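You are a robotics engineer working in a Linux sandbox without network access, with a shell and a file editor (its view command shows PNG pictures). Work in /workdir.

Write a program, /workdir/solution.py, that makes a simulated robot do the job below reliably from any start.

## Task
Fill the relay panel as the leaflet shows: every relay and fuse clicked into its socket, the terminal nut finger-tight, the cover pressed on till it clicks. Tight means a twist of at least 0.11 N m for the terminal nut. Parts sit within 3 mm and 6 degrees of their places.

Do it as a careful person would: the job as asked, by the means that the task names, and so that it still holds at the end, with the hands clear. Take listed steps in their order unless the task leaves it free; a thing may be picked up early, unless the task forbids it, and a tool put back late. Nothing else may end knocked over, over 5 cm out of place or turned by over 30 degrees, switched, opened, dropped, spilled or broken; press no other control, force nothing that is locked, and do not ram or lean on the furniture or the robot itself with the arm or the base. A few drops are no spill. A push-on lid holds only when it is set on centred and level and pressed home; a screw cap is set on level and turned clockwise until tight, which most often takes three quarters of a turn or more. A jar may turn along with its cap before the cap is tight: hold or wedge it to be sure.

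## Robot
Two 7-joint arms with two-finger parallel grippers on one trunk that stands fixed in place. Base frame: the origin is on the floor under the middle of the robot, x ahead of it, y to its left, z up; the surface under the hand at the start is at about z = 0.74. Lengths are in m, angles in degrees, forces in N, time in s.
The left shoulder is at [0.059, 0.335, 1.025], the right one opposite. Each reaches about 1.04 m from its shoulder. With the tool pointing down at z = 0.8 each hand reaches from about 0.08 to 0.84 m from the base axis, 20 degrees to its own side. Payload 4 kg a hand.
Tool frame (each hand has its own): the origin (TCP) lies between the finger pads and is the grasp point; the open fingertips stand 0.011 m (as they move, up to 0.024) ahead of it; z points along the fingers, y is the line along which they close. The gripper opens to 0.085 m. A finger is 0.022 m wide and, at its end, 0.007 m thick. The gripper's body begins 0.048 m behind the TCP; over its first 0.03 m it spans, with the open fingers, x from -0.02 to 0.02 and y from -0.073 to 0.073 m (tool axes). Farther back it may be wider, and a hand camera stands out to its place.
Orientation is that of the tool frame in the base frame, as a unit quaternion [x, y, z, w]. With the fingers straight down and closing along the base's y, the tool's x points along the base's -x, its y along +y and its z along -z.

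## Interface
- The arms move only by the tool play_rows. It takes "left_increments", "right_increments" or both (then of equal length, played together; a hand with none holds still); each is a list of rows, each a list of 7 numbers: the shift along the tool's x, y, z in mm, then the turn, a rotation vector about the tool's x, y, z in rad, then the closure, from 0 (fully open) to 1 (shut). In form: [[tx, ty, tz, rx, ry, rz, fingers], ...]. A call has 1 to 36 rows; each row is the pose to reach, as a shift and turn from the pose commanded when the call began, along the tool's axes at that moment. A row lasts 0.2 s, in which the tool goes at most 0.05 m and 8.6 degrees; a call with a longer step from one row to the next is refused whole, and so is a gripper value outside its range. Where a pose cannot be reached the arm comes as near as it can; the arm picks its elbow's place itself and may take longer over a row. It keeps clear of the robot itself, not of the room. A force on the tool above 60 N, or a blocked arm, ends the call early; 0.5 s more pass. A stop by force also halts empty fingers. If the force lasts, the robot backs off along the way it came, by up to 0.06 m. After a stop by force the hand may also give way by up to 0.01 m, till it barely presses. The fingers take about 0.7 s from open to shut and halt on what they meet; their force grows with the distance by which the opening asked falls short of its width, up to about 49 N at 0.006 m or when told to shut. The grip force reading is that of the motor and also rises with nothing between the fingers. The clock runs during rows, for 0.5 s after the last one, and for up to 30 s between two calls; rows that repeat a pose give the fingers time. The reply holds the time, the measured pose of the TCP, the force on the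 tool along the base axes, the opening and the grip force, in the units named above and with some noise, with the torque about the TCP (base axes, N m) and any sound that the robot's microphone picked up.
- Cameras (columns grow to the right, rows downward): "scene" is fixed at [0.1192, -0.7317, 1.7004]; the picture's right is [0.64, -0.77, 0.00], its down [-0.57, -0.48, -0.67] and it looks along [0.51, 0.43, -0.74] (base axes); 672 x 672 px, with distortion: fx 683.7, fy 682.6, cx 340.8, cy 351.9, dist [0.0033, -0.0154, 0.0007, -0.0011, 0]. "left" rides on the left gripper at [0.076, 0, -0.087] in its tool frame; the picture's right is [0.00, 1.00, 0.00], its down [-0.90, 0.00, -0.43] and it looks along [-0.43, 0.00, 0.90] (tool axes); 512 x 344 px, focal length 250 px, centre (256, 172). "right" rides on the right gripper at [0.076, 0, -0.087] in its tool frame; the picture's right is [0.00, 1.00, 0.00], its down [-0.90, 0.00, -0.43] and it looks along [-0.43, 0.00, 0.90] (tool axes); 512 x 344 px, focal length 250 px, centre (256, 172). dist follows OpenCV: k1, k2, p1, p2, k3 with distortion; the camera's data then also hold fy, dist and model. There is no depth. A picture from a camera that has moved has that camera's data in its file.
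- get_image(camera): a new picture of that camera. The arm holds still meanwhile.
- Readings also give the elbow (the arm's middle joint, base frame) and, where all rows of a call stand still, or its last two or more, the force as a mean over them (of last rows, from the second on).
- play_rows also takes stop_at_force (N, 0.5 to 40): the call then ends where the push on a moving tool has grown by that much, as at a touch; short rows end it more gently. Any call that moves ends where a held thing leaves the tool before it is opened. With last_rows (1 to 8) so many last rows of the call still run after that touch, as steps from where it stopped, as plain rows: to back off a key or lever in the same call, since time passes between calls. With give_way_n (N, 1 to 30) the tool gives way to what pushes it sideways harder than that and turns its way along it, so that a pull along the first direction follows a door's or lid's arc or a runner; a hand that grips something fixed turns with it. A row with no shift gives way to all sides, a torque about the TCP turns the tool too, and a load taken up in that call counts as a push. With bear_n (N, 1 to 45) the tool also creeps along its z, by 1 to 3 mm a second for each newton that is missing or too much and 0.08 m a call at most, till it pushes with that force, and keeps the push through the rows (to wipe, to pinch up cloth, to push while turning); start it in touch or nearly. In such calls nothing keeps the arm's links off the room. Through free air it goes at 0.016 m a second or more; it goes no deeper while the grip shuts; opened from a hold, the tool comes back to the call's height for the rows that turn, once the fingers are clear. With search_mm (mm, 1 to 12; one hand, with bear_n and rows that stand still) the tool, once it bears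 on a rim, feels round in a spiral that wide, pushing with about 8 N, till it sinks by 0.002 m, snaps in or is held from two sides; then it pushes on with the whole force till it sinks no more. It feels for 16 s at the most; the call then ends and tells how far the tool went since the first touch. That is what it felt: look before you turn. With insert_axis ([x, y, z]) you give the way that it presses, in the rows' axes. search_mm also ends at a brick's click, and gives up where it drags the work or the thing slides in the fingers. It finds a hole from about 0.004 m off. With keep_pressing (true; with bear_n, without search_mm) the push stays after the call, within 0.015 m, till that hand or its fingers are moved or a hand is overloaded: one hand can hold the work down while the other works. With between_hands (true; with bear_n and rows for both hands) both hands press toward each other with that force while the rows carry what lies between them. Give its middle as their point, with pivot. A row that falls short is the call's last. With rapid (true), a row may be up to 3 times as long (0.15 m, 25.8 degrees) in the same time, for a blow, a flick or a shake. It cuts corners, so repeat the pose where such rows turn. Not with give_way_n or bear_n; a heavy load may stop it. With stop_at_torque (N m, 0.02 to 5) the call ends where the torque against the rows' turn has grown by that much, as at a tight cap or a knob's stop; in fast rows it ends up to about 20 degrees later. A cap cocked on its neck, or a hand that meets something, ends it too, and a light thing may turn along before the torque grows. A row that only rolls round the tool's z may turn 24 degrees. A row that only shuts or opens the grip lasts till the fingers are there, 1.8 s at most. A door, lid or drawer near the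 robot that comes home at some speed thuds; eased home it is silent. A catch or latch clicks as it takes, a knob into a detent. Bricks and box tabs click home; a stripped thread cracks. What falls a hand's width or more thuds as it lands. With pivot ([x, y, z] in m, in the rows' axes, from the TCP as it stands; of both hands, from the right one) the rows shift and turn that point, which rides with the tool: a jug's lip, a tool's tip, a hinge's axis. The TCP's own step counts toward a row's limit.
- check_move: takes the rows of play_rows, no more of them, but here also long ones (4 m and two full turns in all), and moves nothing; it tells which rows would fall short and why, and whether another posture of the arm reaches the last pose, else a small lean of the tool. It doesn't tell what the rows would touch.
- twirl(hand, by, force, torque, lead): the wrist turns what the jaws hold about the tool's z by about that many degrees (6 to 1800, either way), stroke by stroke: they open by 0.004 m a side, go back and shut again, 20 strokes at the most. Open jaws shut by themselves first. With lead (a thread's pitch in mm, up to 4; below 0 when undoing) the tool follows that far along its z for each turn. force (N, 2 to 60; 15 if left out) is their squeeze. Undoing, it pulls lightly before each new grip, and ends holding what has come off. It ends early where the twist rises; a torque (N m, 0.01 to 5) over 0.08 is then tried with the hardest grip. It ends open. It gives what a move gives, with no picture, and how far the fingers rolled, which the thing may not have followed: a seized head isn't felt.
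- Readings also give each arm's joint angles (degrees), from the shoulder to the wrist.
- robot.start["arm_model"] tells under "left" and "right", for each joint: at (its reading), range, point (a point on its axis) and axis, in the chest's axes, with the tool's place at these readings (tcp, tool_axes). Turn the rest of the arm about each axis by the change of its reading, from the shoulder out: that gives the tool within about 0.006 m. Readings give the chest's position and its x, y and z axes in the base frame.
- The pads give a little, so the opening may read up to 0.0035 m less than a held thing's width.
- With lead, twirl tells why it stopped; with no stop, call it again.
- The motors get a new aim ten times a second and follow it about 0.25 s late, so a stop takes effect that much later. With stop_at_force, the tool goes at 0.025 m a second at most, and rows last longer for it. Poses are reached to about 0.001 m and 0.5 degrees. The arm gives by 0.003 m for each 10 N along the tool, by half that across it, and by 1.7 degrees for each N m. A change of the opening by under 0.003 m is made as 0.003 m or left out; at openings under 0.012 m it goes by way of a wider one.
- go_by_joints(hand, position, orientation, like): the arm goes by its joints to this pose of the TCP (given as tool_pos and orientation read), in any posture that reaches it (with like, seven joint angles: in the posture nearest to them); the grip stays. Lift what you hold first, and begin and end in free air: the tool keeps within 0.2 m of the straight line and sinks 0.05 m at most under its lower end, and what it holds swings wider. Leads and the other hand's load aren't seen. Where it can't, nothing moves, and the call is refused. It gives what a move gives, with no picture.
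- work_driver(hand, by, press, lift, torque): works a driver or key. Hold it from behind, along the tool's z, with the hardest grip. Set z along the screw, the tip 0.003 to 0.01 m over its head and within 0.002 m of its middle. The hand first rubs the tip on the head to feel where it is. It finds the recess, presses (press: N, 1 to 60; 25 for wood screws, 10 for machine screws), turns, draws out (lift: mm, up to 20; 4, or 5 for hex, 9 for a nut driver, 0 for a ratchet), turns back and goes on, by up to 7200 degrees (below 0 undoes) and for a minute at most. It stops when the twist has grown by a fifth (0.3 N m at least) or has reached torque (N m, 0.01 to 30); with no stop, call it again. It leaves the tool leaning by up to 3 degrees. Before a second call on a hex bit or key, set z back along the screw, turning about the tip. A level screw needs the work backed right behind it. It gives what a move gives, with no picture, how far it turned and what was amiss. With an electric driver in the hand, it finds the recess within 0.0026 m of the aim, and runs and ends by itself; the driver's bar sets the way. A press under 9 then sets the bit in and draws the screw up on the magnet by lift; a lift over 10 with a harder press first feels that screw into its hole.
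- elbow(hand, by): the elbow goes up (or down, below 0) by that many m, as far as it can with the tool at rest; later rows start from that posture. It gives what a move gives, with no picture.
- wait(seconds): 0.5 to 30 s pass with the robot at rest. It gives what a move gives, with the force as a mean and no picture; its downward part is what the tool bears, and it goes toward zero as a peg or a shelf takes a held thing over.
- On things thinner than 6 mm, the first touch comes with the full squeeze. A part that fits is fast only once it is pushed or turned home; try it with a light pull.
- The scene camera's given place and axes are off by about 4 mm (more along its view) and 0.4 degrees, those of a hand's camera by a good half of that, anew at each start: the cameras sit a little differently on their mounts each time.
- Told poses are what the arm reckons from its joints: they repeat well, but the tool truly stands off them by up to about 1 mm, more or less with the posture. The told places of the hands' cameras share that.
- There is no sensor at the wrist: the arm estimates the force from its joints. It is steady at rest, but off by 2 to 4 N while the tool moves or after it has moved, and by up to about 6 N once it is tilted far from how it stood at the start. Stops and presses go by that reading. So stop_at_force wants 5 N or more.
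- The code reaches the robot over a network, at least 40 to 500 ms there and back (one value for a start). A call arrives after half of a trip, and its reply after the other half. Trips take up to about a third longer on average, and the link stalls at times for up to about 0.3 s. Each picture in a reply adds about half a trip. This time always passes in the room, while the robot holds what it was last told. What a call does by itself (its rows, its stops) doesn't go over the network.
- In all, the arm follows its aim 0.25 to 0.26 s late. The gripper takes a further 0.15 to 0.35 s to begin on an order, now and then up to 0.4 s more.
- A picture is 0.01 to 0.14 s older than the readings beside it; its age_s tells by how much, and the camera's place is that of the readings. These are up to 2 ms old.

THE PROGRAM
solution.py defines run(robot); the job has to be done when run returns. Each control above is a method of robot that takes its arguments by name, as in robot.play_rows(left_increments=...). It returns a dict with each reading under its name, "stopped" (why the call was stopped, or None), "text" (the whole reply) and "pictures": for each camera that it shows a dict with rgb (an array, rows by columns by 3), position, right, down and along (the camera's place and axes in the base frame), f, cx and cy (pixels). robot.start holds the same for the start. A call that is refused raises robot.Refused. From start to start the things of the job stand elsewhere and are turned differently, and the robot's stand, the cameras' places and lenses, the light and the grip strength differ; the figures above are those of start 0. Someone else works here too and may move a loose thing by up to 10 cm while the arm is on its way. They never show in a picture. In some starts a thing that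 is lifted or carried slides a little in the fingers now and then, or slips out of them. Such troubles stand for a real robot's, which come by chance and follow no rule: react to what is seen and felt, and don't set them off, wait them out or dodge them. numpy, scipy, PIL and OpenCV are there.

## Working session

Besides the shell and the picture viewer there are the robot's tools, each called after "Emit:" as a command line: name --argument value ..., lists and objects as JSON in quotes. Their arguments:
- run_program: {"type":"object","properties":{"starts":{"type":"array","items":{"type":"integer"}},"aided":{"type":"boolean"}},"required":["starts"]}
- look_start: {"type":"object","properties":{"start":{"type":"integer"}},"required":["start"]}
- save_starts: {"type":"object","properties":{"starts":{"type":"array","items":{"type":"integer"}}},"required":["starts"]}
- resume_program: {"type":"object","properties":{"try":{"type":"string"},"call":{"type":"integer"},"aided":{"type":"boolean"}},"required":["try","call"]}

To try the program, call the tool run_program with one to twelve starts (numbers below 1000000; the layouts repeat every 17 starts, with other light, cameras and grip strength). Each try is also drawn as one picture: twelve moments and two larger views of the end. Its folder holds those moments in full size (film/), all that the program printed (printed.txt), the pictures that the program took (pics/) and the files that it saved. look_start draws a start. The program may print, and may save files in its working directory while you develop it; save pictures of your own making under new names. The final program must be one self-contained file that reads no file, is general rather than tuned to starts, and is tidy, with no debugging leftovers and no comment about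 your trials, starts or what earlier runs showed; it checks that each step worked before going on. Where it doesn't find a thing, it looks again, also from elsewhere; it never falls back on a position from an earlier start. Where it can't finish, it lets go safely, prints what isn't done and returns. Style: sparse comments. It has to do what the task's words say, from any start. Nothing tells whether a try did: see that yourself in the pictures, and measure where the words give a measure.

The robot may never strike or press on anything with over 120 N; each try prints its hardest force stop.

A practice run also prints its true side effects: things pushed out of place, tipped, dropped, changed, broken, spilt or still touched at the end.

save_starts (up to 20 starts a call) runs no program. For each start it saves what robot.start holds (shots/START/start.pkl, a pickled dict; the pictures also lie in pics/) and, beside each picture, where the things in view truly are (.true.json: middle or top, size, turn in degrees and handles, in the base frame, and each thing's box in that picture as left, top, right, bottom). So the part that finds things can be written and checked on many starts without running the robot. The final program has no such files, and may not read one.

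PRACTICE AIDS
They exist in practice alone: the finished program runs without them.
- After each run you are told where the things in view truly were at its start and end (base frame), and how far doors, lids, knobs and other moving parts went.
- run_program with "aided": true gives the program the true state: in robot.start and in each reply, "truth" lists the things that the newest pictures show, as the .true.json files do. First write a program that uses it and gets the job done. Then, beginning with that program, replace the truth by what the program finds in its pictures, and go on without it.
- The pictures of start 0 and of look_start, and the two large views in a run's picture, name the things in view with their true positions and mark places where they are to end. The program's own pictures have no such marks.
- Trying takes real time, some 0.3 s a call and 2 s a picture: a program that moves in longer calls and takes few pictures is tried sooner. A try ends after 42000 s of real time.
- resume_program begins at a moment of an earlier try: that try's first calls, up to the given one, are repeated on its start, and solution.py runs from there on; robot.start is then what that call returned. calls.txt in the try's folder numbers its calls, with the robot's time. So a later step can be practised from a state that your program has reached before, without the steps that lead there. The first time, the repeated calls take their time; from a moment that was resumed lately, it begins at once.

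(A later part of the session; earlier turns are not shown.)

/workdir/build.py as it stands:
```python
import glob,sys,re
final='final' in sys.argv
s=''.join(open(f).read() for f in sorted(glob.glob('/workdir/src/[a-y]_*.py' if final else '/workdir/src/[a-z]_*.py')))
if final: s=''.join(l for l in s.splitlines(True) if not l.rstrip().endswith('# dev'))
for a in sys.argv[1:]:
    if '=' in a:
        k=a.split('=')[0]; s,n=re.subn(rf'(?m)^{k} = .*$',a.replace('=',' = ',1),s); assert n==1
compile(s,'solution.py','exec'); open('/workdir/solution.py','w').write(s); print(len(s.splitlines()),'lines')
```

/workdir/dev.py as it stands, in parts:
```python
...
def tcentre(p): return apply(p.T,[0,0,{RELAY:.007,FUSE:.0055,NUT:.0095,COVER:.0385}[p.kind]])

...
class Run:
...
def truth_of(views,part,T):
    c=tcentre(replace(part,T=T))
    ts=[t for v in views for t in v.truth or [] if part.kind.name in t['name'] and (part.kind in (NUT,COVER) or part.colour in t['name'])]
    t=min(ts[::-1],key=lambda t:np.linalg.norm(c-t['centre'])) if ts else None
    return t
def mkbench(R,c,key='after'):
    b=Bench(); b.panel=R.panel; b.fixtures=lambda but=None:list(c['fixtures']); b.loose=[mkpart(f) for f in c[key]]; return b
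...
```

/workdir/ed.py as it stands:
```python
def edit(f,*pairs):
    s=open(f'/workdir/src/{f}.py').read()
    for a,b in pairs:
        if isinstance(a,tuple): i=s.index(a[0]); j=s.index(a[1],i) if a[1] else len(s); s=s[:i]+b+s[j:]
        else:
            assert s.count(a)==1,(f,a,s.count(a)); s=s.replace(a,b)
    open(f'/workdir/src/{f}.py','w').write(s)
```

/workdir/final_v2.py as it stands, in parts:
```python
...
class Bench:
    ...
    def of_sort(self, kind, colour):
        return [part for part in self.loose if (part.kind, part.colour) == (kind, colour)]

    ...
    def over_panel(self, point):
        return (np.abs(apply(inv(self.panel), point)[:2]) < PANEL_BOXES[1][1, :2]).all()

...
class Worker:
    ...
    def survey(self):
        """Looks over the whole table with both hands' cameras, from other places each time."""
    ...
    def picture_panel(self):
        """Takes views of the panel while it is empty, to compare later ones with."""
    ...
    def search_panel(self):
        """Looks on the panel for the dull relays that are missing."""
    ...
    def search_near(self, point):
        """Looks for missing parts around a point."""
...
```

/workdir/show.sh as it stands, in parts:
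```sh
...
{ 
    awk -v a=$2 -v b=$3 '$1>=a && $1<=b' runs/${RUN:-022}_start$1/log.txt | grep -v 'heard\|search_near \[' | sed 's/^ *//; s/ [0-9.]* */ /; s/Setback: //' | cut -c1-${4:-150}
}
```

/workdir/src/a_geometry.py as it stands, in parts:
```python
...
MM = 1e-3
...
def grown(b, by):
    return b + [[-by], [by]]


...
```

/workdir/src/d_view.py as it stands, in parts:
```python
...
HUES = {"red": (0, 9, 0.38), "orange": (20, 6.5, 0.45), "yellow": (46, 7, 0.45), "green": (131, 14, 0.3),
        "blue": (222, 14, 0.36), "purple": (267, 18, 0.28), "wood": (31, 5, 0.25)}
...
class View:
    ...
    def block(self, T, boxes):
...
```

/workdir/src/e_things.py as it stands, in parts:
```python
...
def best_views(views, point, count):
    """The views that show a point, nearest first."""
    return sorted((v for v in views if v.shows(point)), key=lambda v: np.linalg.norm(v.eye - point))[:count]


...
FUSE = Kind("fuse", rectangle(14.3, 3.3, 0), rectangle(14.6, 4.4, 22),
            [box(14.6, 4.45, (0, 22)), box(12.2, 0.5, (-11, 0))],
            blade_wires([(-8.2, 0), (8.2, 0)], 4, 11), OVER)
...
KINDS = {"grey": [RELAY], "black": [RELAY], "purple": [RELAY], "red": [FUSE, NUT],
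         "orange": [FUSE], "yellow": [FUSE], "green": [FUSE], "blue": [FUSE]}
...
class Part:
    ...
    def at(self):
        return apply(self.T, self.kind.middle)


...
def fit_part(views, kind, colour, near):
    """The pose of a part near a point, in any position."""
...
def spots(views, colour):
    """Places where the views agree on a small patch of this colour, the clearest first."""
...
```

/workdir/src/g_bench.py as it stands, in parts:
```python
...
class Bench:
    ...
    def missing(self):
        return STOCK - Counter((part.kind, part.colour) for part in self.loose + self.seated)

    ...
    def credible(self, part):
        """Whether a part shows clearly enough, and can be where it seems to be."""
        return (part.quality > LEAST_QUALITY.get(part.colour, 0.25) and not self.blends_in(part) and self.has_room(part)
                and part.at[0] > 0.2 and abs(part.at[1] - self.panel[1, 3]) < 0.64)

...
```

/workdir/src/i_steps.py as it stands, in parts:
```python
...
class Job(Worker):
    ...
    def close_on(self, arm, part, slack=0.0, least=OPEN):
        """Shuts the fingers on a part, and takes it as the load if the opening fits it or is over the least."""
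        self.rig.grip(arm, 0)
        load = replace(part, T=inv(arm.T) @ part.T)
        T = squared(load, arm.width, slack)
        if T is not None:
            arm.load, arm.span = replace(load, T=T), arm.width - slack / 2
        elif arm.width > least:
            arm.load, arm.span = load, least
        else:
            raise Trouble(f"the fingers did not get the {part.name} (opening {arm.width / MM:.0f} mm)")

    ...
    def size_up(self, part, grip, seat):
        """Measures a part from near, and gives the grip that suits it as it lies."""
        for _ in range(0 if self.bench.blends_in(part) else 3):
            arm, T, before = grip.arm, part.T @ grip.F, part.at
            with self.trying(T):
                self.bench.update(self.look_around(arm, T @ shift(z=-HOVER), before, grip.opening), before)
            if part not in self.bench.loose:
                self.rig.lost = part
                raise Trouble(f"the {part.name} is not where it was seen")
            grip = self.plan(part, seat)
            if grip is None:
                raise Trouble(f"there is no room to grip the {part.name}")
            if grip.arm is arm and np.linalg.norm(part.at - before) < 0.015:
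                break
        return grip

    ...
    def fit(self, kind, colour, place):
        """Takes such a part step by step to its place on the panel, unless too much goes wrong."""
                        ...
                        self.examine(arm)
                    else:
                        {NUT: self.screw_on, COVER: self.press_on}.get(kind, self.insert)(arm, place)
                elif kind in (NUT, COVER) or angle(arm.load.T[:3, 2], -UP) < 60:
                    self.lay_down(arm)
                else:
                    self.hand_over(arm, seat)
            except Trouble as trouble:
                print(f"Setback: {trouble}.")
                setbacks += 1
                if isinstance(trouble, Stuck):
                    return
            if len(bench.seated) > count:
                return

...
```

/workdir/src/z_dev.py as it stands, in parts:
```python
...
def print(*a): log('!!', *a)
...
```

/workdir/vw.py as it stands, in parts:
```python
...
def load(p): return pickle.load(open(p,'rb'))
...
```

View /workdir/o.png

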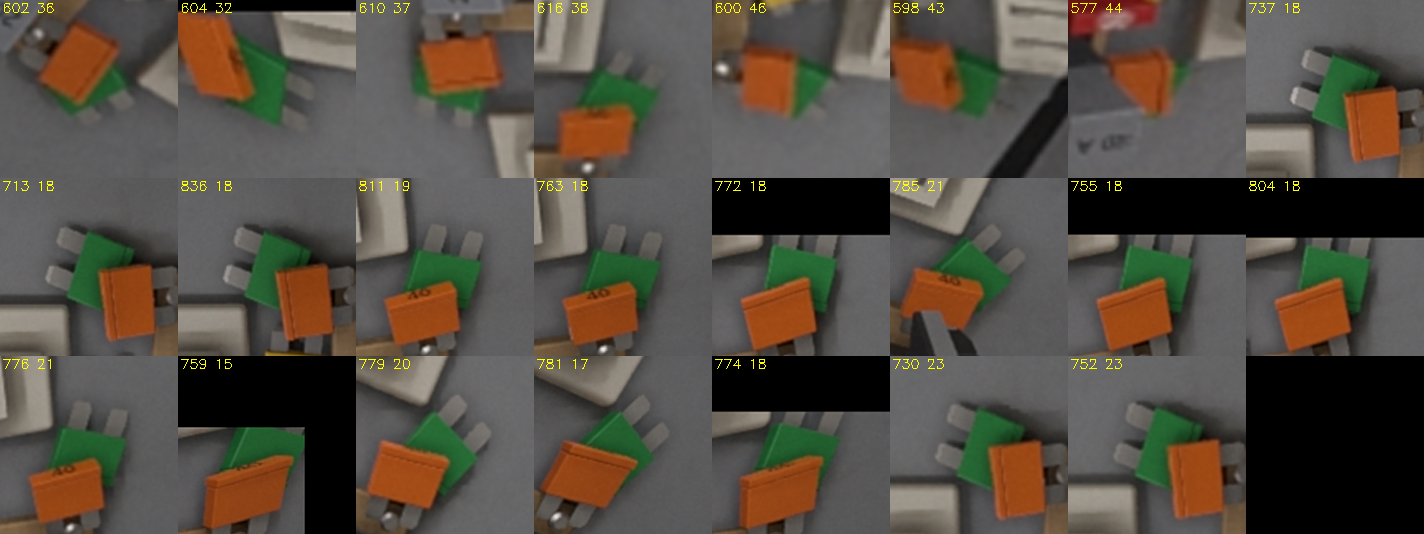

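```bash
cd /workdir; grep -n "^class View" -A95 src/d_view.py; grep -n "^class Fit" -A100 src/d_view.py; sed -n 1,16p src/a_geometry.py
```

```text
39:class View:
40-    """A picture with its camera, and the depth of the known things that may hide others in it."""
41-
42-    def __init__(self, picture, camera):
43-        self.camera = camera
44-        self.told = pose(np.column_stack([picture["right"], picture["down"], picture["along"]]), picture["position"])
45-        self.f, self.centre = float(picture["f"]), np.array([picture["cx"], picture["cy"]], np.float32)
46-        self.rgb = blur(picture["rgb"].astype(np.float32) / camera.grey, 0.7)
47-        self.size = np.array(self.rgb.shape[1::-1])
48-        self.hue, self.saturation, self.value = cv2.split(cv2.cvtColor(self.rgb, cv2.COLOR_RGB2HSV))
49-        self.depth = np.full(self.rgb.shape[:2], 9.0, np.float32)
50-        self.changed = None
51-        gx, gy = cv2.Scharr(self.rgb, -1, 1, 0) / 32, cv2.Scharr(self.rgb, -1, 0, 1) / 32
52-        xx, yy, xy = (gx * gx).mean(2), (gy * gy).mean(2), (gx * gy).mean(2)
53-        slope = np.sqrt(xx + yy)
54-        strength = slope / (cv2.dilate(slope, np.ones((5, 5))) + 2.5 * np.median(slope) + 0.002)
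55-        self.edges = np.dstack([xx - yy, 2 * xy]) * (strength / (xx + yy + 1e-12))[..., None]
56-
57-    @property
58-    def T(self):
59-        return self.told @ self.camera.mount
60-
61-    @property
62-    def eye(self):
63-        return self.T[:3, 3]
64-
65-    def project(self, points):
66-        local = apply(inv(self.T), points)
67-        return self.centre + self.f * local[..., :2] / np.maximum(local[..., 2:], 1e-3), local[..., 2]
68-
69-    def place(self, X):
70-        """Pixels of camera-frame points (poses by 3 by points), and whether nothing known hides them."""
71-        depth = np.maximum(X[:, 2], 1e-3)
72-        u, v = self.centre[0] + self.f * X[:, 0] / depth, self.centre[1] + self.f * X[:, 1] / depth
73-        return u, v, depth < cv2.remap(self.depth, u, v, cv2.INTER_NEAREST) + 3 * MM
74-
75-    def shows(self, point, border=12, slack=0.02):
76-        pixel, depth = self.project(point)
77-        if depth < 0.03 or (pixel < border).any() or (pixel > self.size - 1 - border).any():
78-            return False
79-        return depth < self.depth[int(pixel[1]), int(pixel[0])] + slack
80-
81-    def block(self, T, boxes):
82-        C = inv(T) @ self.T
83-        for b in boxes:
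84-            pixels, depth = self.project(apply(T, corners(b)))
85-            low, high = np.clip([pixels.min(0), pixels.max(0) + 2], 0, self.size).astype(int)
86-            if depth.max() < 0.01 or (high <= low).any():
87-                continue
88-            u = ((np.arange(low[0], high[0]) - self.centre[0]) / self.f).astype(np.float32)
89-            v = ((np.arange(low[1], high[1]) - self.centre[1]) / self.f).astype(np.float32)[:, None]
90-            enter, leave = 0.01, 9.0
91-            for (x, y, z, origin), ends in zip(C[:3].tolist(), b.T.tolist()):
92-                ray = 1 / (x * u + y * v + z + 1e-7)
93-                one, two = (ends[0] - origin) * ray, (ends[1] - origin) * ray
94-                enter, leave = np.maximum(enter, np.minimum(one, two)), np.minimum(leave, np.maximum(one, two))
95-            window = self.depth[low[1]:high[1], low[0]:high[0]]
96-            np.minimum(window, np.where(enter < leave, enter, 9.0), out=window)
97-
98-    def plane(self, z):
99-        """The homography from the cells of a level grid at this height over the table to the pixels."""
100-        K = np.array([[self.f, 0, self.centre[0]], [0, self.f, self.centre[1]], [0, 0, 1]])
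101-        x, y = FIELD_ORIGIN
102-        grid = np.array([[0, FIELD_STEP, x], [FIELD_STEP, 0, y], [0, 0, TABLE + z], [0, 0, 1]])
103-        return K @ inv(self.T)[:3] @ grid
104-
105-    def compare(self, earlier, z):
106-        """Notes what has changed, at about this height, since a view from the same place."""
107-        H = self.plane(z) @ np.linalg.inv(earlier.plane(z))
108-        before = cv2.warpPerspective(earlier.value, H, self.value.shape[::-1], borderMode=cv2.BORDER_REPLICATE)
109-        before, now = before * np.median(self.value / (before + 1e-3)) + 0.03, self.value + 0.03
110-        ratio = np.maximum(now / cv2.dilate(before, None), cv2.erode(before, None) / now)
111-        self.changed = cv2.morphologyEx(ramp(blur(ratio, 1), 1.05, 1.2), cv2.MORPH_CLOSE, np.ones((7, 7)))
112-
113-    def mask(self, colour):
114-        """How far each pixel belongs to a colour, from 0 to 1."""
115-        if colour == "changed":
116-            return self.changed
117-        if colour in HUES:
118-            hue, tolerance, half = HUES[colour]
119-            off = np.abs((self.hue - hue + 180) % 360 - 180)
120-            return (ramp(off, 1.3 * tolerance, 0.7 * tolerance) * ramp(self.saturation, 0.6 * half, 1.4 * half)
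121-                    * ramp(self.value, 0.25, 0.45))
122-        if colour == "black":
123-            return ramp(self.value, 0.68, 0.42) * ramp(self.saturation, 0.35, 0.2)
124-        tint = blur(self.rgb[..., 2] - self.rgb[..., 0], 1.5) / (blur(self.value, 1.5) + 0.05)
125-        if colour == "cream":
126-            return ramp(tint, -0.03, -0.08) * ramp(self.saturation, 0.32, 0.22) * ramp(self.value, 0.9, 1.15)
127-        neutral = ramp(cv2.dilate(self.saturation, np.ones((5, 5))), 0.26, 0.18) * ramp(self.value, 0.45, 0.6)
128-        if colour == "glass":
129-            return ramp(tint, 0.02, 0.05) * neutral
130-        around = cv2.medianBlur(np.uint8(ramp(tint[::4, ::4], -0.01, 0.054) * 255), 31) / np.float32(4000) - 0.01
131-        return ramp(tint - cv2.resize(around, tint.shape[::-1]), 0.008, 0.028) * neutral
132-
133-    def layers(self, colour, sigma):
134-        """Edge directions, and a colour's mask with its slope, blurred for a search within sigma pixels."""
294:class Fit:
295-    """Searches the pose of a shape that agrees best with some views."""
296-
297-    def __init__(self, views, colour, near, prior=None):
298-        self.views, self.colour, self.near, self.prior = views, colour, near, prior
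299-        self.tinted = {None: 0.0, "changed": 0.3, "grey": 0.4}.get(colour, 1.0)
300-        self.random = np.random.default_rng(0)
301-        self.cache = {}
302-
303-    def layers(self, reach):
304-        if reach not in self.cache:
305-            self.cache[reach] = [v.layers(self.colour, max(0.5, reach * v.f / max(0.05, v.project(self.near)[1])))
306-                                 for v in self.views]
307-        return self.cache[reach]
308-
309-    def weigh(self, shape, poses, reach):
310-        return np.sum([shape.evidence(view, layers, poses, self.tinted)
311-                       for view, layers in zip(self.views, self.layers(reach))], 0)
312-
313-    def score(self, shape, poses, reach):
314-        got = self.weigh(shape, poses, reach)[0] / (0.6 * shape.length.sum() * len(self.views))
315-        return got - self.prior(poses) if self.prior else got
316-
317-    def quality(self, shape, T):
318-        got, most = self.weigh(shape, T[None], 0)[:, 0]
319-        return float(got / (most + 0.1 * shape.length.sum()))
320-
321-    def climb(self, shape, seeds, spread, reach, rounds=6, crowd=40, frame=None):
322-        """Improves each seed by trying poses around it; spread is (mm, mm, mm, degrees, degrees, degrees).
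323-
324-        Gives the poses, best first, and their scores."""
325-        seeds = np.array(seeds)
326-        frame = np.eye(3) if frame is None else frame
327-        spread = sigmas(spread)
328-        rank = np.log(crowd / 5 + 0.5) - np.log(np.arange(1, crowd // 5 + 1))
329-
330-        def moved(steps):
331-            steps = (steps * spread).reshape(len(seeds), -1, 2, 3) @ frame.T
332-            out = np.repeat(seeds[:, None], steps.shape[1], 1)
333-            turns = Rotation.from_rotvec(steps[:, :, 1].reshape(-1, 3)).as_matrix().reshape(*steps.shape[:2], 3, 3)
334-            out[..., :3, :3] = turns @ out[..., :3, :3]
335-            out[..., :3, 3] += steps[:, :, 0] + (seeds[:, None, :3, :3] - out[..., :3, :3]) @ shape.middle
336-            return out.reshape(-1, 4, 4)
337-
338-        for k in range(rounds):
339-            steps = self.random.standard_normal((len(seeds), crowd // 2, 6)) * 0.3 ** (k / rounds)
340-            steps = np.concatenate([steps, -steps], 1)
341-            order = np.argsort(-self.score(shape, moved(steps), reach).reshape(len(seeds), -1))[:, :len(rank)]
342-            seeds = moved(rank / rank.sum() @ np.take_along_axis(steps, order[..., None], 1))
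343-        scores = self.score(shape, seeds, reach)
344-        order = np.argsort(-scores)
345-        return seeds[order], scores[order]
346-
347-    def settle(self, shape, T, spread, reaches, frame=None):
348-        for k, reach in enumerate(reaches):
349-            T = self.climb(shape, [T], np.multiply(spread, 0.4 ** k), reach, 8, 60, frame)[0][0]
350-        return T
"""Fills the relay panel: relays, middle fuse row, front fuse row, terminal nut, cover.

A lying part is picked by one hand, taken over from its top by the other, and pressed into its socket.
Lengths are in metres. A part's frame has its origin on the seating face, z away from the blades, x along them.
"""
import functools
import itertools
import math
from collections import Counter
from contextlib import contextmanager, suppress
from dataclasses import dataclass, field, replace

import cv2
import numpy as np
from scipy import ndimage
from scipy.spatial.transform import Rotation
```

```bash
cd /workdir; cp -r src src_bak9; cat > e2.py <<'E'
from ed import edit
edit('a_geometry',('import functools\n','import copy\nimport functools\n'))
edit('d_view',('''    def plane(self, z):''','''    def behind(self, parts):
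        """The same view with these parts blocked out."""
        view = copy.copy(self)
        view.depth = self.depth.copy()
        for part in parts:
            view.block(part.T, [grown(part.kind.body, 0.5 * MM)])
        return view

    def plane(self, z):'''))
edit('g_bench',('''    def discover(self, views):''','''    def make_out(self, views, kind, colour, near):
        """Fits a part near a point; a coloured one that shows poorly may lie under others, and is tried as such."""
        fits = [fit_part(views, kind, colour, near)]
        others = [part for part in self.loose if part.colour != colour and np.linalg.norm(part.at - near) < 0.035]
        if others and colour in HUES and fits[0].quality < 0.4:
            fits.append(fit_part([view.behind(others) for view in views], kind, colour, near))
        return max(fits, key=lambda fit: fit.quality)

    def discover(self, views):'''),
('fits = [fit_part(seeing, kind, colour, near) for kind in KINDS[colour]]','fits = [self.make_out(seeing, kind, colour, near) for kind in KINDS[colour]]'),
('new = fit_part(seeing, part.kind, part.colour, before)','new = self.make_out(seeing, part.kind, part.colour, before)'))
E
python e2.py; cat > t3.py <<'E'
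from dev import *
from multiprocessing import Pool
def one(a):
    name,k=a; R=Run(name); c=R.cases[k]; b=mkbench(R,c,'before'); out=[]; V=None
    for p in b.loose:
        if np.linalg.norm(p.at-c['around'])>.09 or p.colour not in HUES: continue
        if not any(o.colour!=p.colour and np.linalg.norm(o.at-p.at)<.035 for o in b.loose): continue
        V=V or [R.view(i,fixtures=c['fixtures']) for i in c['views']]
        S=best_views(V,p.at,6)
        if len(S)<2: continue
        o=fit_part(S,p.kind,p.colour,p.at)
        if o.quality>=.4: out.append(None); continue
        n=b.make_out(S,p.kind,p.colour,p.at); r=[name[4:],c['views'][-1],p.name]
        for f in (o,n):
            t=truth_of(V,f,f.T); r+=[f'q{f.quality:.2f}', t and f"e{np.linalg.norm(tcentre(f)-t['centre'])*1e3:.0f}"]
        out.append(r)
    return out
if __name__=='__main__':
    jobs=[]
    for d in sorted(glob.glob('runs/03[02]_start*')+glob.glob('runs/02[46]_start*')):
        jobs+=[(d[5:],k) for k,c in enumerate(load(d+'/cases.pkl')['cases']) if c['tag']=='update']
    with Pool(8) as p: out=sum(p.map(one,jobs,4),[])
    print(len(out),sum(o is not None for o in out))
    for o in out:
        if o and o[3:5]!=o[5:]: print(*o)
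E
time OMP_NUM_THREADS=1 timeout 560 python t3.py
```

```text
30 8
start151 523 green fuse q0.32 e13 q0.34 e13
start151 536 green fuse q0.38 e1 q0.61 e1
start151 544 green fuse q0.38 e1 q0.56 e1
start202 496 green fuse q0.30 e16 q0.55 e1
start219 704 green fuse q0.31 e13 q0.60 e1
start219 763 green fuse q0.28 e17 q0.54 e1
start219 785 green fuse q0.20 e16 q0.62 e1
real	1m0.249s
user	1m47.843s
sys	0m1.651s
```

```bash
cd /workdir; cat > e2.py <<'E'
from ed import edit
edit('g_bench',('''    def discover(self, views):
        """Looks in these views for the parts whose places are not known."""''','''    def discover(self, views, least=0.0):
        """Looks in these views for the parts whose places are not known, and that show at least so clearly."""'''),
('''            if (part.kind, part.colour) in self.missing() and self.credible(part):''','''            if (part.kind, part.colour) in self.missing() and part.quality > least and self.credible(part):'''),
('fits[0].quality < 0.4:','fits[0].quality < CLEAR_QUALITY:'),
('''LEAST_QUALITY = {"grey": 0.04, "black": 0.17}
''','''LEAST_QUALITY = {"grey": 0.04, "black": 0.17}
CLEAR_QUALITY = 0.4
'''))
edit('h_job',('''        bench.loose = []
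        bench.discover(views)
''','''        bench.loose = []
        bench.discover(views, CLEAR_QUALITY)
        bench.discover(views)
'''))
E
python e2.py; cat > t3.py <<'E'
from dev import *
from multiprocessing import Pool
def one(name):
    R=Run(name); c=next(c for c in R.cases if c['tag']=='update')
    idx=[i+1 for i,e in enumerate(R.L) if e[0]=='get_image'][:22]
    V=[R.view(i,fixtures=c['fixtures']) for i in idx]; out=[name[:3]+name[9:]]
    for two in (0,1):
        b=mkbench(R,c); b.loose=[]; t0=time.process_time()
        if two: b.discover(V,CLEAR_QUALITY)
        b.discover(V); bad=[]
        for p in b.loose:
            t=truth_of(V,p,p.T); e=np.linalg.norm(tcentre(p)-t['centre'])*1e3 if t else 999
            if e>9: bad.append(f'{p.name} e{e:.0f} q{p.quality:.2f}')
        out.append((bad+['no '+c_+' '+k.name for k,c_ in b.missing().elements()],round(time.process_time()-t0)))
    return out
if __name__=='__main__':
    names=[d[5:] for d in sorted(glob.glob('runs/03[02]_start*')+glob.glob('runs/02[346]_start*'))]
    with Pool(8) as p: out=p.map(one,names,1)
    print(len(out),'cpu',max(o[1][1] for o in out),max(o[2][1] for o in out))
    for o in out:
        if o[1][0] or o[2][0]: print(o[0],o[1][0],'->','same' if o[1][0]==o[2][0] else o[2][0])
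E
time OMP_NUM_THREADS=1 timeout 570 python t3.py
```

```text
33 cpu 11 14
02311 ['red fuse e199 q0.50'] -> same
02313 ['grey relay e13 q0.17'] -> same
02316 ['red fuse e13 q0.56'] -> same
0233 ['no grey relay'] -> same
0236 ['grey relay e13 q0.18'] -> same
0239 ['grey relay e11 q0.16'] -> same
02411 ['grey relay e13 q0.06'] -> same
02413 ['grey relay e13 q0.21'] -> same
0249 ['grey relay e13 q0.15'] -> same
026108 ['grey relay e11 q0.21'] -> same
026115 ['grey relay e13 q0.17'] -> same
026117 ['green fuse e610 q0.29'] -> same
026118 ['red fuse e13 q0.56'] -> same
030115 ['grey relay e13 q0.17'] -> same
030151 ['green fuse e604 q0.28'] -> same
0302 ['no grey relay'] -> same
032202 ['no green fuse'] -> []
032219 ['green fuse e598 q0.28'] -> same
real	6m48.678s
user	11m36.475s
sys	1m10.027s
```

```bash
cd /workdir; cat > t4.py <<'E'
from dev import *
from multiprocessing import Pool
def one(name):
    R=Run(name); c=next(c for c in R.cases if c['tag']=='update')
    idx=[i+1 for i,e in enumerate(R.L) if e[0]=='get_image'][:22]
    V=[R.view(i,fixtures=c['fixtures']) for i in idx]; out=[name]
    b=mkbench(R,c); b.loose=[]; b.discover(V,CLEAR_QUALITY)
    out.append(str([(p.name,p.at.round(3).tolist(),round(p.quality,2)) for p in b.loose if p.colour in('orange','green')]))
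    for W in (V,[v.behind([p for p in b.loose if p.colour!='green']) for v in V]):
        for near,merit in spots(W,'green')[:8]:
            S=best_views(V,near,6)
            if len(S)>1 and near[1]>0 and near[0]>.7:
                p=b.make_out(S,FUSE,'green',near); out.append(f'  {near.round(3)} m{merit:.2f} -> {p.at.round(3)} q{p.quality:.2f} {b.credible(p)}')
        out.append('  --')
    return '\n'.join(out)
if __name__=='__main__':
    with Pool(3) as p: print(*p.map(one,['032_start219','030_start151','026_start117']),sep='\n')
E
time OMP_NUM_THREADS=1 timeout 570 python t4.py
```

```text
032_start219
[('orange fuse', [0.748, 0.153, 0.752], 0.64), ('orange fuse', [0.587, 0.36, 0.77], 0.64), ('green fuse', [0.56, 0.262, 0.748], 0.53)]
  [0.752 0.173 0.745] m0.52 -> [0.751 0.171 0.757] q0.08 False
  --
  [0.752 0.173 0.745] m0.54 -> [0.751 0.171 0.757] q0.08 False
  --
030_start151
[('orange fuse', [0.748, 0.152, 0.752], 0.61), ('orange fuse', [0.588, 0.36, 0.77], 0.61), ('green fuse', [0.561, 0.262, 0.748], 0.5)]
  [0.755 0.173 0.745] m0.48 -> [0.752 0.172 0.757] q0.07 False
  --
  [0.752 0.173 0.745] m0.49 -> [0.752 0.172 0.757] q0.07 False
  --
026_start117
[('orange fuse', [0.746, 0.153, 0.753], 0.6), ('orange fuse', [0.586, 0.36, 0.77], 0.63), ('green fuse', [0.559, 0.262, 0.749], 0.51)]
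  [0.752 0.173 0.745] m0.52 -> [0.75  0.171 0.757] q0.08 False
  --
  [0.752 0.173 0.745] m0.52 -> [0.75  0.171 0.757] q0.08 False
  --
real	0m17.420s
user	0m30.227s
sys	0m3.024s
```

```bash
cd /workdir; cat > e2.py <<'E'
from ed import edit
edit('g_bench',(('''    def discover(self, views, least''','''        for _, part in sorted(found'''),'''    def unexplained(self, views, colour):
        """Spots of a colour, with their merits, that are neither known parts nor ruled out."""
        known = [part.at for part in self.loose if part.colour == colour]
        known += [at for at, shade in self.ruled_out if shade == colour]
        return [(near, merit) for near, merit in spots(views, colour)[:8]
                if all(np.linalg.norm((near - at)[:2]) > 12 * MM for at in known)]

    def discover(self, views, least=0.0):
        """Looks in these views for the parts whose places are not known, and that show at least so clearly."""
        found = []
        for colour in sorted({colour for _, colour in self.missing()}):
            for near, merit in self.unexplained(views, colour):
                if len(seeing := best_views(views, near, 6)) > 1:
                    fits = [self.make_out(seeing, kind, colour, near) for kind in KINDS[colour]]
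                    part = max(fits, key=lambda fit: fit.quality)
                    found.append((part.quality + 0.5 * merit - 0.2 * self.over_panel(part.at), part))
'''))
edit('h_job',('''        """Looks over the whole table with both hands' cameras, from other places each time."""''',
'''        """Looks over the whole table with both hands' cameras, from other places each time; gives the views."""'''),
('''            self.picture_panel()
''','''            self.picture_panel()
        return views
'''))
edit('i_steps',('''            self.survey()
            self.search_panel()
''','''            views = self.survey()
            self.search_panel()
            for near, _ in bench.unexplained(views, colour)[:3]:
                if not bench.of_sort(kind, colour):
                    self.search_near(near)
'''))
E
python e2.py; diff -r src_bak9 src | grep -c '^[<>]'; python build.py
```

```text
51
2404 lines
```

Emit:
run_program --starts '[219,151,117,203]' --aided true

```text
start 219: the program ran to its end; ended at 3335 s after 1544 calls; force stops 0; side effects: none; picture: runs/033_start219/film.png
truly, at the start (base frame, m): grey panel relay middle [0.477, 0.393, 0.754], turned -23.0 degrees; black panel relay middle [0.695, 0.481, 0.754], turned -161.0 degrees; purple panel relay middle [0.498, 0.047, 0.754], turned 32.0 degrees; black panel relay middle [0.761, 0.248, 0.758], turned -18.0 degrees; grey panel relay middle [0.493, 0.3, 0.754], turned 174.0 degrees; green thirty amp fuse middle [0.556, 0.267, 0.747], turned 39.0 degrees; blue sixty amp fuse middle [0.437, 0.155, 0.744], turned 111.0 degrees; yellow twenty amp fuse middle [0.818, 0.413, 0.744], turned 57.0 degrees; red fifty amp fuse middle [0.672, 0.359, 0.752],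 turned -8.0 degrees; orange forty amp fuse middle [0.586, 0.36, 0.765], turned -112.0 degrees; red fifty amp fuse middle [0.562, -0.109, 0.744], turned -102.0 degrees; yellow twenty amp fuse middle [0.698, 0.156, 0.748], turned -67.0 degrees; orange forty amp fuse middle [0.748, 0.147, 0.752], turned 7.0 degrees; green thirty amp fuse middle [0.761, 0.17, 0.744], turned -21.0 degrees; blue sixty amp fuse middle [0.571, 0.175, 0.75], turned -43.0 degrees; terminal nut middle [0.718, -0.286, 0.749], turned -158.0 degrees
truly, at the end (base frame, m): grey panel relay middle [0.716, -0.088, 0.79], turned -90.0 degrees; black panel relay middle [0.716, 0.05, 0.79], turned 90.0 degrees; purple panel relay middle [0.716, 0.004, 0.79], turned -90.0 degrees; black panel relay middle [0.716, -0.042, 0.791], turned 90.0 degrees; grey panel relay middle [0.716, 0.096, 0.79], turned -90.0 degrees; green thirty amp fuse middle [0.662, -0.041, 0.788], turned 90.0 degrees; blue sixty amp fuse middle [0.623, 0.05, 0.788], turned 90.0 degrees; yellow twenty amp fuse middle [0.662, 0.05, 0.788], turned -90.0 degrees; red fifty amp fuse middle [0.623, -0.041, 0.788], turned 90.0 degrees; orange forty amp fuse middle [0.662, 0.004, 0.788], turned 90.0 degrees; red fifty amp fuse middle [0.662, 0.096, 0.788], turned 90.0 degrees; yellow twenty amp fuse middle [0.623, 0.004, 0.788], turned 90.0 degrees; orange forty amp fuse middle [0.623, -0.088, 0.788], turned -90.0 degrees; green thirty amp fuse middle [0.623, 0.096, 0.788], turned 90.0 degrees; blue sixty amp fuse middle [0.662, -0.088, 0.788], turned 90.0 degrees; terminal nut middle [0.642, -0.122, 0.794], turned -135.0 degrees
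seated 17 clock 3335 real 2699 cpu 151

start 151: the program ran to its end; ended at 3212 s after 1545 calls; force stops 0; side effects: none; picture: runs/033_start151/film.png
truly, at the start (base frame, m): grey panel relay middle [0.477, 0.393, 0.754], turned -23.0 degrees; black panel relay middle [0.695, 0.481, 0.754], turned -161.0 degrees; purple panel relay middle [0.498, 0.047, 0.754], turned 32.0 degrees; black panel relay middle [0.761, 0.248, 0.758], turned -18.0 degrees; grey panel relay middle [0.493, 0.3, 0.754], turned 174.0 degrees; green thirty amp fuse middle [0.556, 0.267, 0.747], turned 39.0 degrees; blue sixty amp fuse middle [0.437, 0.155, 0.744], turned 111.0 degrees; yellow twenty amp fuse middle [0.818, 0.413, 0.744], turned 57.0 degrees; red fifty amp fuse middle [0.672, 0.359, 0.752], turned -8.0 degrees; orange forty amp fuse middle [0.586, 0.36, 0.765], turned -112.0 degrees; red fifty amp fuse middle [0.562, -0.109, 0.744], turned -102.0 degrees; yellow twenty amp fuse middle [0.698, 0.156, 0.748], turned -67.0 degrees; orange forty amp fuse middle [0.748, 0.147, 0.752], turned 7.0 degrees; green thirty amp fuse middle [0.761, 0.17, 0.744], turned -21.0 degrees; blue sixty amp fuse middle [0.571, 0.175, 0.75], turned -43.0 degrees; terminal nut middle [0.718, -0.286, 0.749], turned -158.0 degrees
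truly, at the end (base frame, m): grey panel relay middle [0.716, -0.088, 0.79], turned 90.0 degrees; black panel relay middle [0.716, 0.05, 0.79], turned 90.0 degrees; purple panel relay middle [0.716, 0.004, 0.79], turned -90.0 degrees; black panel relay middle [0.716, -0.042, 0.79], turned 90.0 degrees; grey panel relay middle [0.716, 0.097, 0.79], turned -90.0 degrees; green thirty amp fuse middle [0.662, -0.041, 0.788], turned 90.0 degrees; blue sixty amp fuse middle [0.623, 0.05, 0.788], turned 90.0 degrees; yellow twenty amp fuse middle [0.662, 0.05, 0.788], turned -90.0 degrees; red fifty amp fuse middle [0.623, -0.042, 0.788], turned 90.0 degrees; orange forty amp fuse middle [0.662, 0.004, 0.788], turned 90.0 degrees; red fifty amp fuse middle [0.662, 0.096, 0.788], turned 90.0 degrees; yellow twenty amp fuse middle [0.623, 0.004, 0.788], turned 90.0 degrees; orange forty amp fuse middle [0.623, -0.088, 0.788], turned -90.0 degrees; green thirty amp fuse middle [0.623, 0.096, 0.788], turned 90.0 degrees; blue sixty amp fuse middle [0.662, -0.088, 0.788], turned 90.0 degrees; terminal nut middle [0.642, -0.122, 0.794], turned 135.0 degrees
seated 17 clock 3212 real 2521 cpu 129

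start 117: the program ran to its end; ended at 2858 s after 1339 calls; force stops 0; side effects: none; picture: runs/033_start117/film.png
truly, at the start (base frame, m): grey panel relay middle [0.477, 0.394, 0.754], turned -23.0 degrees; black panel relay middle [0.695, 0.481, 0.754], turned -161.0 degrees; purple panel relay middle [0.498, 0.048, 0.754], turned 32.0 degrees; black panel relay middle [0.761, 0.248, 0.758], turned -18.0 degrees; grey panel relay middle [0.493, 0.3, 0.754], turned 174.0 degrees; green thirty amp fuse middle [0.556, 0.267, 0.747], turned 39.0 degrees; blue sixty amp fuse middle [0.437, 0.155, 0.744], turned 111.0 degrees; yellow twenty amp fuse middle [0.818, 0.413, 0.744], turned 57.0 degrees; red fifty amp fuse middle [0.672, 0.359, 0.752], turned -8.0 degrees; orange forty amp fuse middle [0.586, 0.36, 0.765], turned -112.0 degrees; red fifty amp fuse middle [0.562, -0.109, 0.744], turned -102.0 degrees; yellow twenty amp fuse middle [0.697, 0.156, 0.748], turned -67.0 degrees; orange forty amp fuse middle [0.748, 0.147, 0.752], turned 7.0 degrees; green thirty amp fuse middle [0.761, 0.171, 0.744], turned -21.0 degrees; blue sixty amp fuse middle [0.571, 0.176, 0.75], turned -43.0 degrees; terminal nut middle [0.718, -0.286, 0.749], turned -158.0 degrees
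truly, at the end (base frame, m): grey panel relay middle [0.716, -0.088, 0.79], turned 90.0 degrees; black panel relay middle [0.716, 0.05, 0.79], turned 90.0 degrees; purple panel relay middle [0.716, 0.004, 0.79], turned 90.0 degrees; black panel relay middle [0.716, -0.041, 0.79], turned 90.0 degrees; grey panel relay middle [0.716, 0.096, 0.79], turned -90.0 degrees; green thirty amp fuse middle [0.662, -0.042, 0.788], turned 90.0 degrees; blue sixty amp fuse middle [0.623, 0.051, 0.788], turned 90.0 degrees; yellow twenty amp fuse middle [0.662, 0.05, 0.788], turned 90.0 degrees; red fifty amp fuse middle [0.623, -0.042, 0.788], turned 90.0 degrees; orange forty amp fuse middle [0.662, 0.005, 0.788], turned 90.0 degrees; red fifty amp fuse middle [0.662, 0.096, 0.788], turned 90.0 degrees; yellow twenty amp fuse middle [0.623, 0.005, 0.788], turned 90.0 degrees; orange forty amp fuse middle [0.623, -0.087, 0.788], turned -90.0 degrees; green thirty amp fuse middle [0.623, 0.096, 0.788], turned 90.0 degrees; blue sixty amp fuse middle [0.662, -0.087, 0.788], turned 90.0 degrees; terminal nut middle [0.642, -0.122, 0.794], turned -179.0 degrees
seated 17 clock 2858 real 2322 cpu 191

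start 203: the program ran to its end; ended at 2275 s after 1002 calls; force stops 0; side effects: none; picture: runs/033_start203/film.png
truly, at the start (base frame, m): grey panel relay middle [0.531, 0.098, 0.754], turned -173.0 degrees; black panel relay middle [0.618, 0.185, 0.767], turned 14.0 degrees; purple panel relay middle [0.404, 0.076, 0.754], turned 104.0 degrees; black panel relay middle [0.442, -0.067, 0.754], turned 179.0 degrees; grey panel relay middle [0.452, -0.011, 0.754], turned -75.0 degrees; green thirty amp fuse middle [0.563, -0.017, 0.747], turned -30.0 degrees; blue sixty amp fuse middle [0.485, -0.119, 0.744], turned -43.0 degrees; yellow twenty amp fuse middle [0.773, 0.179, 0.744], turned 96.0 degrees; red fifty amp fuse middle [0.744, 0.261, 0.752], turned -88.0 degrees; orange forty amp fuse middle [0.484, 0.154, 0.744], turned -81.0 degrees; red fifty amp fuse middle [0.376, 0.152, 0.744], turned 134.0 degrees; yellow twenty amp fuse middle [0.658, 0.071, 0.748], turned 158.0 degrees; orange forty amp fuse middle [0.805, 0.091, 0.744], turned -123.0 degrees; green thirty amp fuse middle [0.657, 0.043, 0.751], turned -95.0 degrees; blue sixty amp fuse middle [0.401, 0.274, 0.744], turned 150.0 degrees; terminal nut middle [0.595, -0.29, 0.749], turned -49.0 degrees
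truly, at the end (base frame, m): grey panel relay middle [0.716, -0.004, 0.791], turned 90.0 degrees; black panel relay middle [0.716, -0.142, 0.791], turned 90.0 degrees; purple panel relay middle [0.716, -0.096, 0.791], turned 90.0 degrees; black panel relay middle [0.716, -0.05, 0.79], turned 90.0 degrees; grey panel relay middle [0.716, -0.188, 0.79], turned 90.0 degrees; green thirty amp fuse middle [0.623, -0.004, 0.788], turned 90.0 degrees; blue sixty amp fuse middle [0.662, -0.188, 0.788], turned 90.0 degrees; yellow twenty amp fuse middle [0.662, -0.05, 0.788], turned 90.0 degrees; red fifty amp fuse middle [0.623, -0.141, 0.788], turned 90.0 degrees; orange forty amp fuse middle [0.662, -0.096, 0.788], turned 90.0 degrees; red fifty amp fuse middle [0.662, -0.004, 0.788], turned 90.0 degrees; yellow twenty amp fuse middle [0.623, -0.096, 0.788], turned 90.0 degrees; orange forty amp fuse middle [0.623, -0.188, 0.788], turned 90.0 degrees; green thirty amp fuse middle [0.662, -0.142, 0.788], turned 90.0 degrees; blue sixty amp fuse middle [0.623, -0.05, 0.788], turned 90.0 degrees; terminal nut middle [0.642, -0.222, 0.794], turned 0.0 degrees
seated 17 clock 2275 real 1872 cpu 59
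```

```bash
cd /workdir; for s in 219 151 117 203; do echo "-- $s"; grep -E '!!|survey ->|search_near|= green|fit ==== (yel|ora)|END' runs/033_start$s/log.txt | sed 's/^ *//; s/ [0-9.]* */ /; s/Setback: //; s/search_near/sn/; s/fit ==== /=/; s/missing //; s/is not where it was seen/gone/;s/the fingers did not get the/miss/;s/.fuse., //g' | cut -c1-105 | awk '{printf "%s | ", $0}' | cut -c1-1500; echo; done
```

```text
-- 219
60 149.8 survey -> [] | 79 172.6  !! miss grey relay (opening 0 mm). | 345 700.6 =yellow fuse | 390 785.4 =orange fuse | 414 839.4 =green fuse | 493 =green fuse | 502 !! the green fuse gone. | 502 sn [ 0.919 -0.414  0.777] | 519 sn -> [('green')] | 565 survey -> [] | 573 !! the green fuse gone. | 573 sn [ 0.952 -0.411  0.75 ] | 590 sn -> [('green')] | 635 survey -> [('green')] | 635 sn [0.752 0.173 0.745] | 643 sn -> [] | 661 !! a pose is out of the left arm's reach. | 685 !! miss green fuse (opening 0 mm). | 702 sn [0.78  0.195 0.743] | 719 sn -> [] | 733 sn [0.785 0.216 0.744] | 750 sn -> [] | 850 =yellow fuse | 891 !! miss yellow fuse (opening 0 mm). | 996 survey -> [] | 1057 survey -> [] | 1118 survey -> [] | 1179 survey -> [] | 1242 survey -> [] | 1303 survey -> [] | 1344 =orange fuse | 1542 !! All parts are in, the nut is tight and the cover is on. | 1544 END [ 0.6695 -0.0095] [([0.642, -0.122, 0.794], -135.0, 0)] tilts [1, 1, 0, 1, 0, 1, 0, 0, 0, 0, 0,  | 

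-- 151
60 147.4 survey -> [('green')] | 368 730.4 =yellow fuse | 413 810.0 =orange fuse | 439 860.4 =green fuse | 463 946.1  !! the right arm finds no clear way. | 528 =green fuse | 542 sn [0.75  0.17  0.744] | 551 sn -> [] | 577 !! the fingers met something on their way to the green fuse. | 587 !! the fingers met something on their way to the green fuse. | 593 !! the green fuse cannot be handed over as it is held. | 689 =yellow fuse | 815 survey -> [] | 876 survey -> [] | 937 survey -> [] | 994 =orange fuse | 1339 !! miss nut (opening 0 mm). | 1386 survey -> [] | 1543 !! All parts are in, the nut is tight and the cover is on. | 1545 END [ 0.6703 -0.0093] [([0.642, -0.122, 0.794], 135.0, 0)] tilts [1, 0, 0, 0, 1, 0, 0, 0, 0, 0, 0, 0 | 

-- 117
60 139.6 survey -> [('green')] | 330 653.8 =yellow fuse | 373 736.7 =orange fuse | 397 790.5 =green fuse | 416 830.6  !! miss green fuse (opening 0 mm). | 435 862.0  !! miss green fuse (opening 0 mm). | 518 =green fuse | 532 sn [0.749 0.17  0.745] | 549 sn -> [('green')] | 596 survey -> [] | 604 !! the green fuse gone. | 604 sn [ 0.945 -0.427  0.75 ] | 621 sn -> [('green')] | 666 survey -> [('green')] | 666 sn [0.749 0.173 0.745] | 682 sn -> [('green')] | 682 !! no green fuse is to be seen. | 723 =yellow fuse | 740 sn [0.683 0.159 0.748] | 749 sn -> [('green')] | 768 !! miss yellow fuse (opening 23 mm). | 784 sn [0.686 0.162 0.744] | 793 sn -> [] | 818 !! miss yellow fuse (opening 23 mm). | 831 sn [0.704 0.163 0.744] | 840 sn -> [] | 864 sn [0.71  0.163 0.743] | 873 sn -> [] | 888 sn [0.68  0.164 0.744] | 897 sn -> [] | 980 !! miss red fuse (opening 23 mm). | 1039 =orange fuse | 1082 =green fuse | 1096 sn [0.75  0.158 0.743] | 1105 sn -> [] | 1159 !! the green fuse has slid in the fingers. | 1337 !! All parts are in, the nut is tight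 and the cover is on. | 1339 END [ 0.6699 -0.0099] [([0.642, -0.122, 0.794], -179.0, 0)] tilts [0, 0, 0, 1, 1, 0, 0, 0, 0, 0, 0,  | 

-- 203
59 130.7 survey -> [] | 295 633.0 =yellow fuse | 341 730.0 =orange fuse | 381 809.2 =green fuse | 484 =green fuse | 593 =yellow fuse | 655 survey -> [] | 676 !! miss yellow fuse (opening 23 mm). | 774 =orange fuse | 835 !! the fingers met something on their way to the nut. | 1000 !! All parts are in, the nut is tight and the cover is on. | 1002 END [ 0.6699 -0.1092] [([0.642, -0.222, 0.794], 0.0, 0)] tilts [1, 1, 1, 1, 0, 0, 0, 0, 0, 0, 0, 0,  | 
```

```bash
cd /workdir && ls && ls src && python build.py final && cp solution.py final_v3.py && wc solution.py && awk 'length>120' solution.py | wc -l && python -m pyflakes solution.py 2>&1 | head; grep -n "truth\|open(\|imwrite\|save\|DEV\|debug" solution.py
```

```text
a.txt
b.txt
ba.py
build.py
data
dev.py
e1.py
e2.py
ed.py
exp.py
exp_drop.py
final_v1.py
final_v2.py
o.png
pics
rep.sh
replay.py
runs
shots
show.sh
solution.py
src
src_bak1
src_bak2
src_bak3
src_bak4
src_bak5
src_bak6
src_bak7
src_bak8
src_bak9
start0
t.py
t1.py
t2.py
t3.py
t4.py
t5.py
t6.py
v
vw.py
a_geometry.py
b_arm.py
c_rig.py
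d_view.py
dev_survey.py
e_things.py
explore_base.py
f_plan.py
g_bench.py
h_job.py
i_steps.py
z_dev.py
2251 lines
  2251  13730 108004 solution.py
0
python3.13: No module named pyflakes
```

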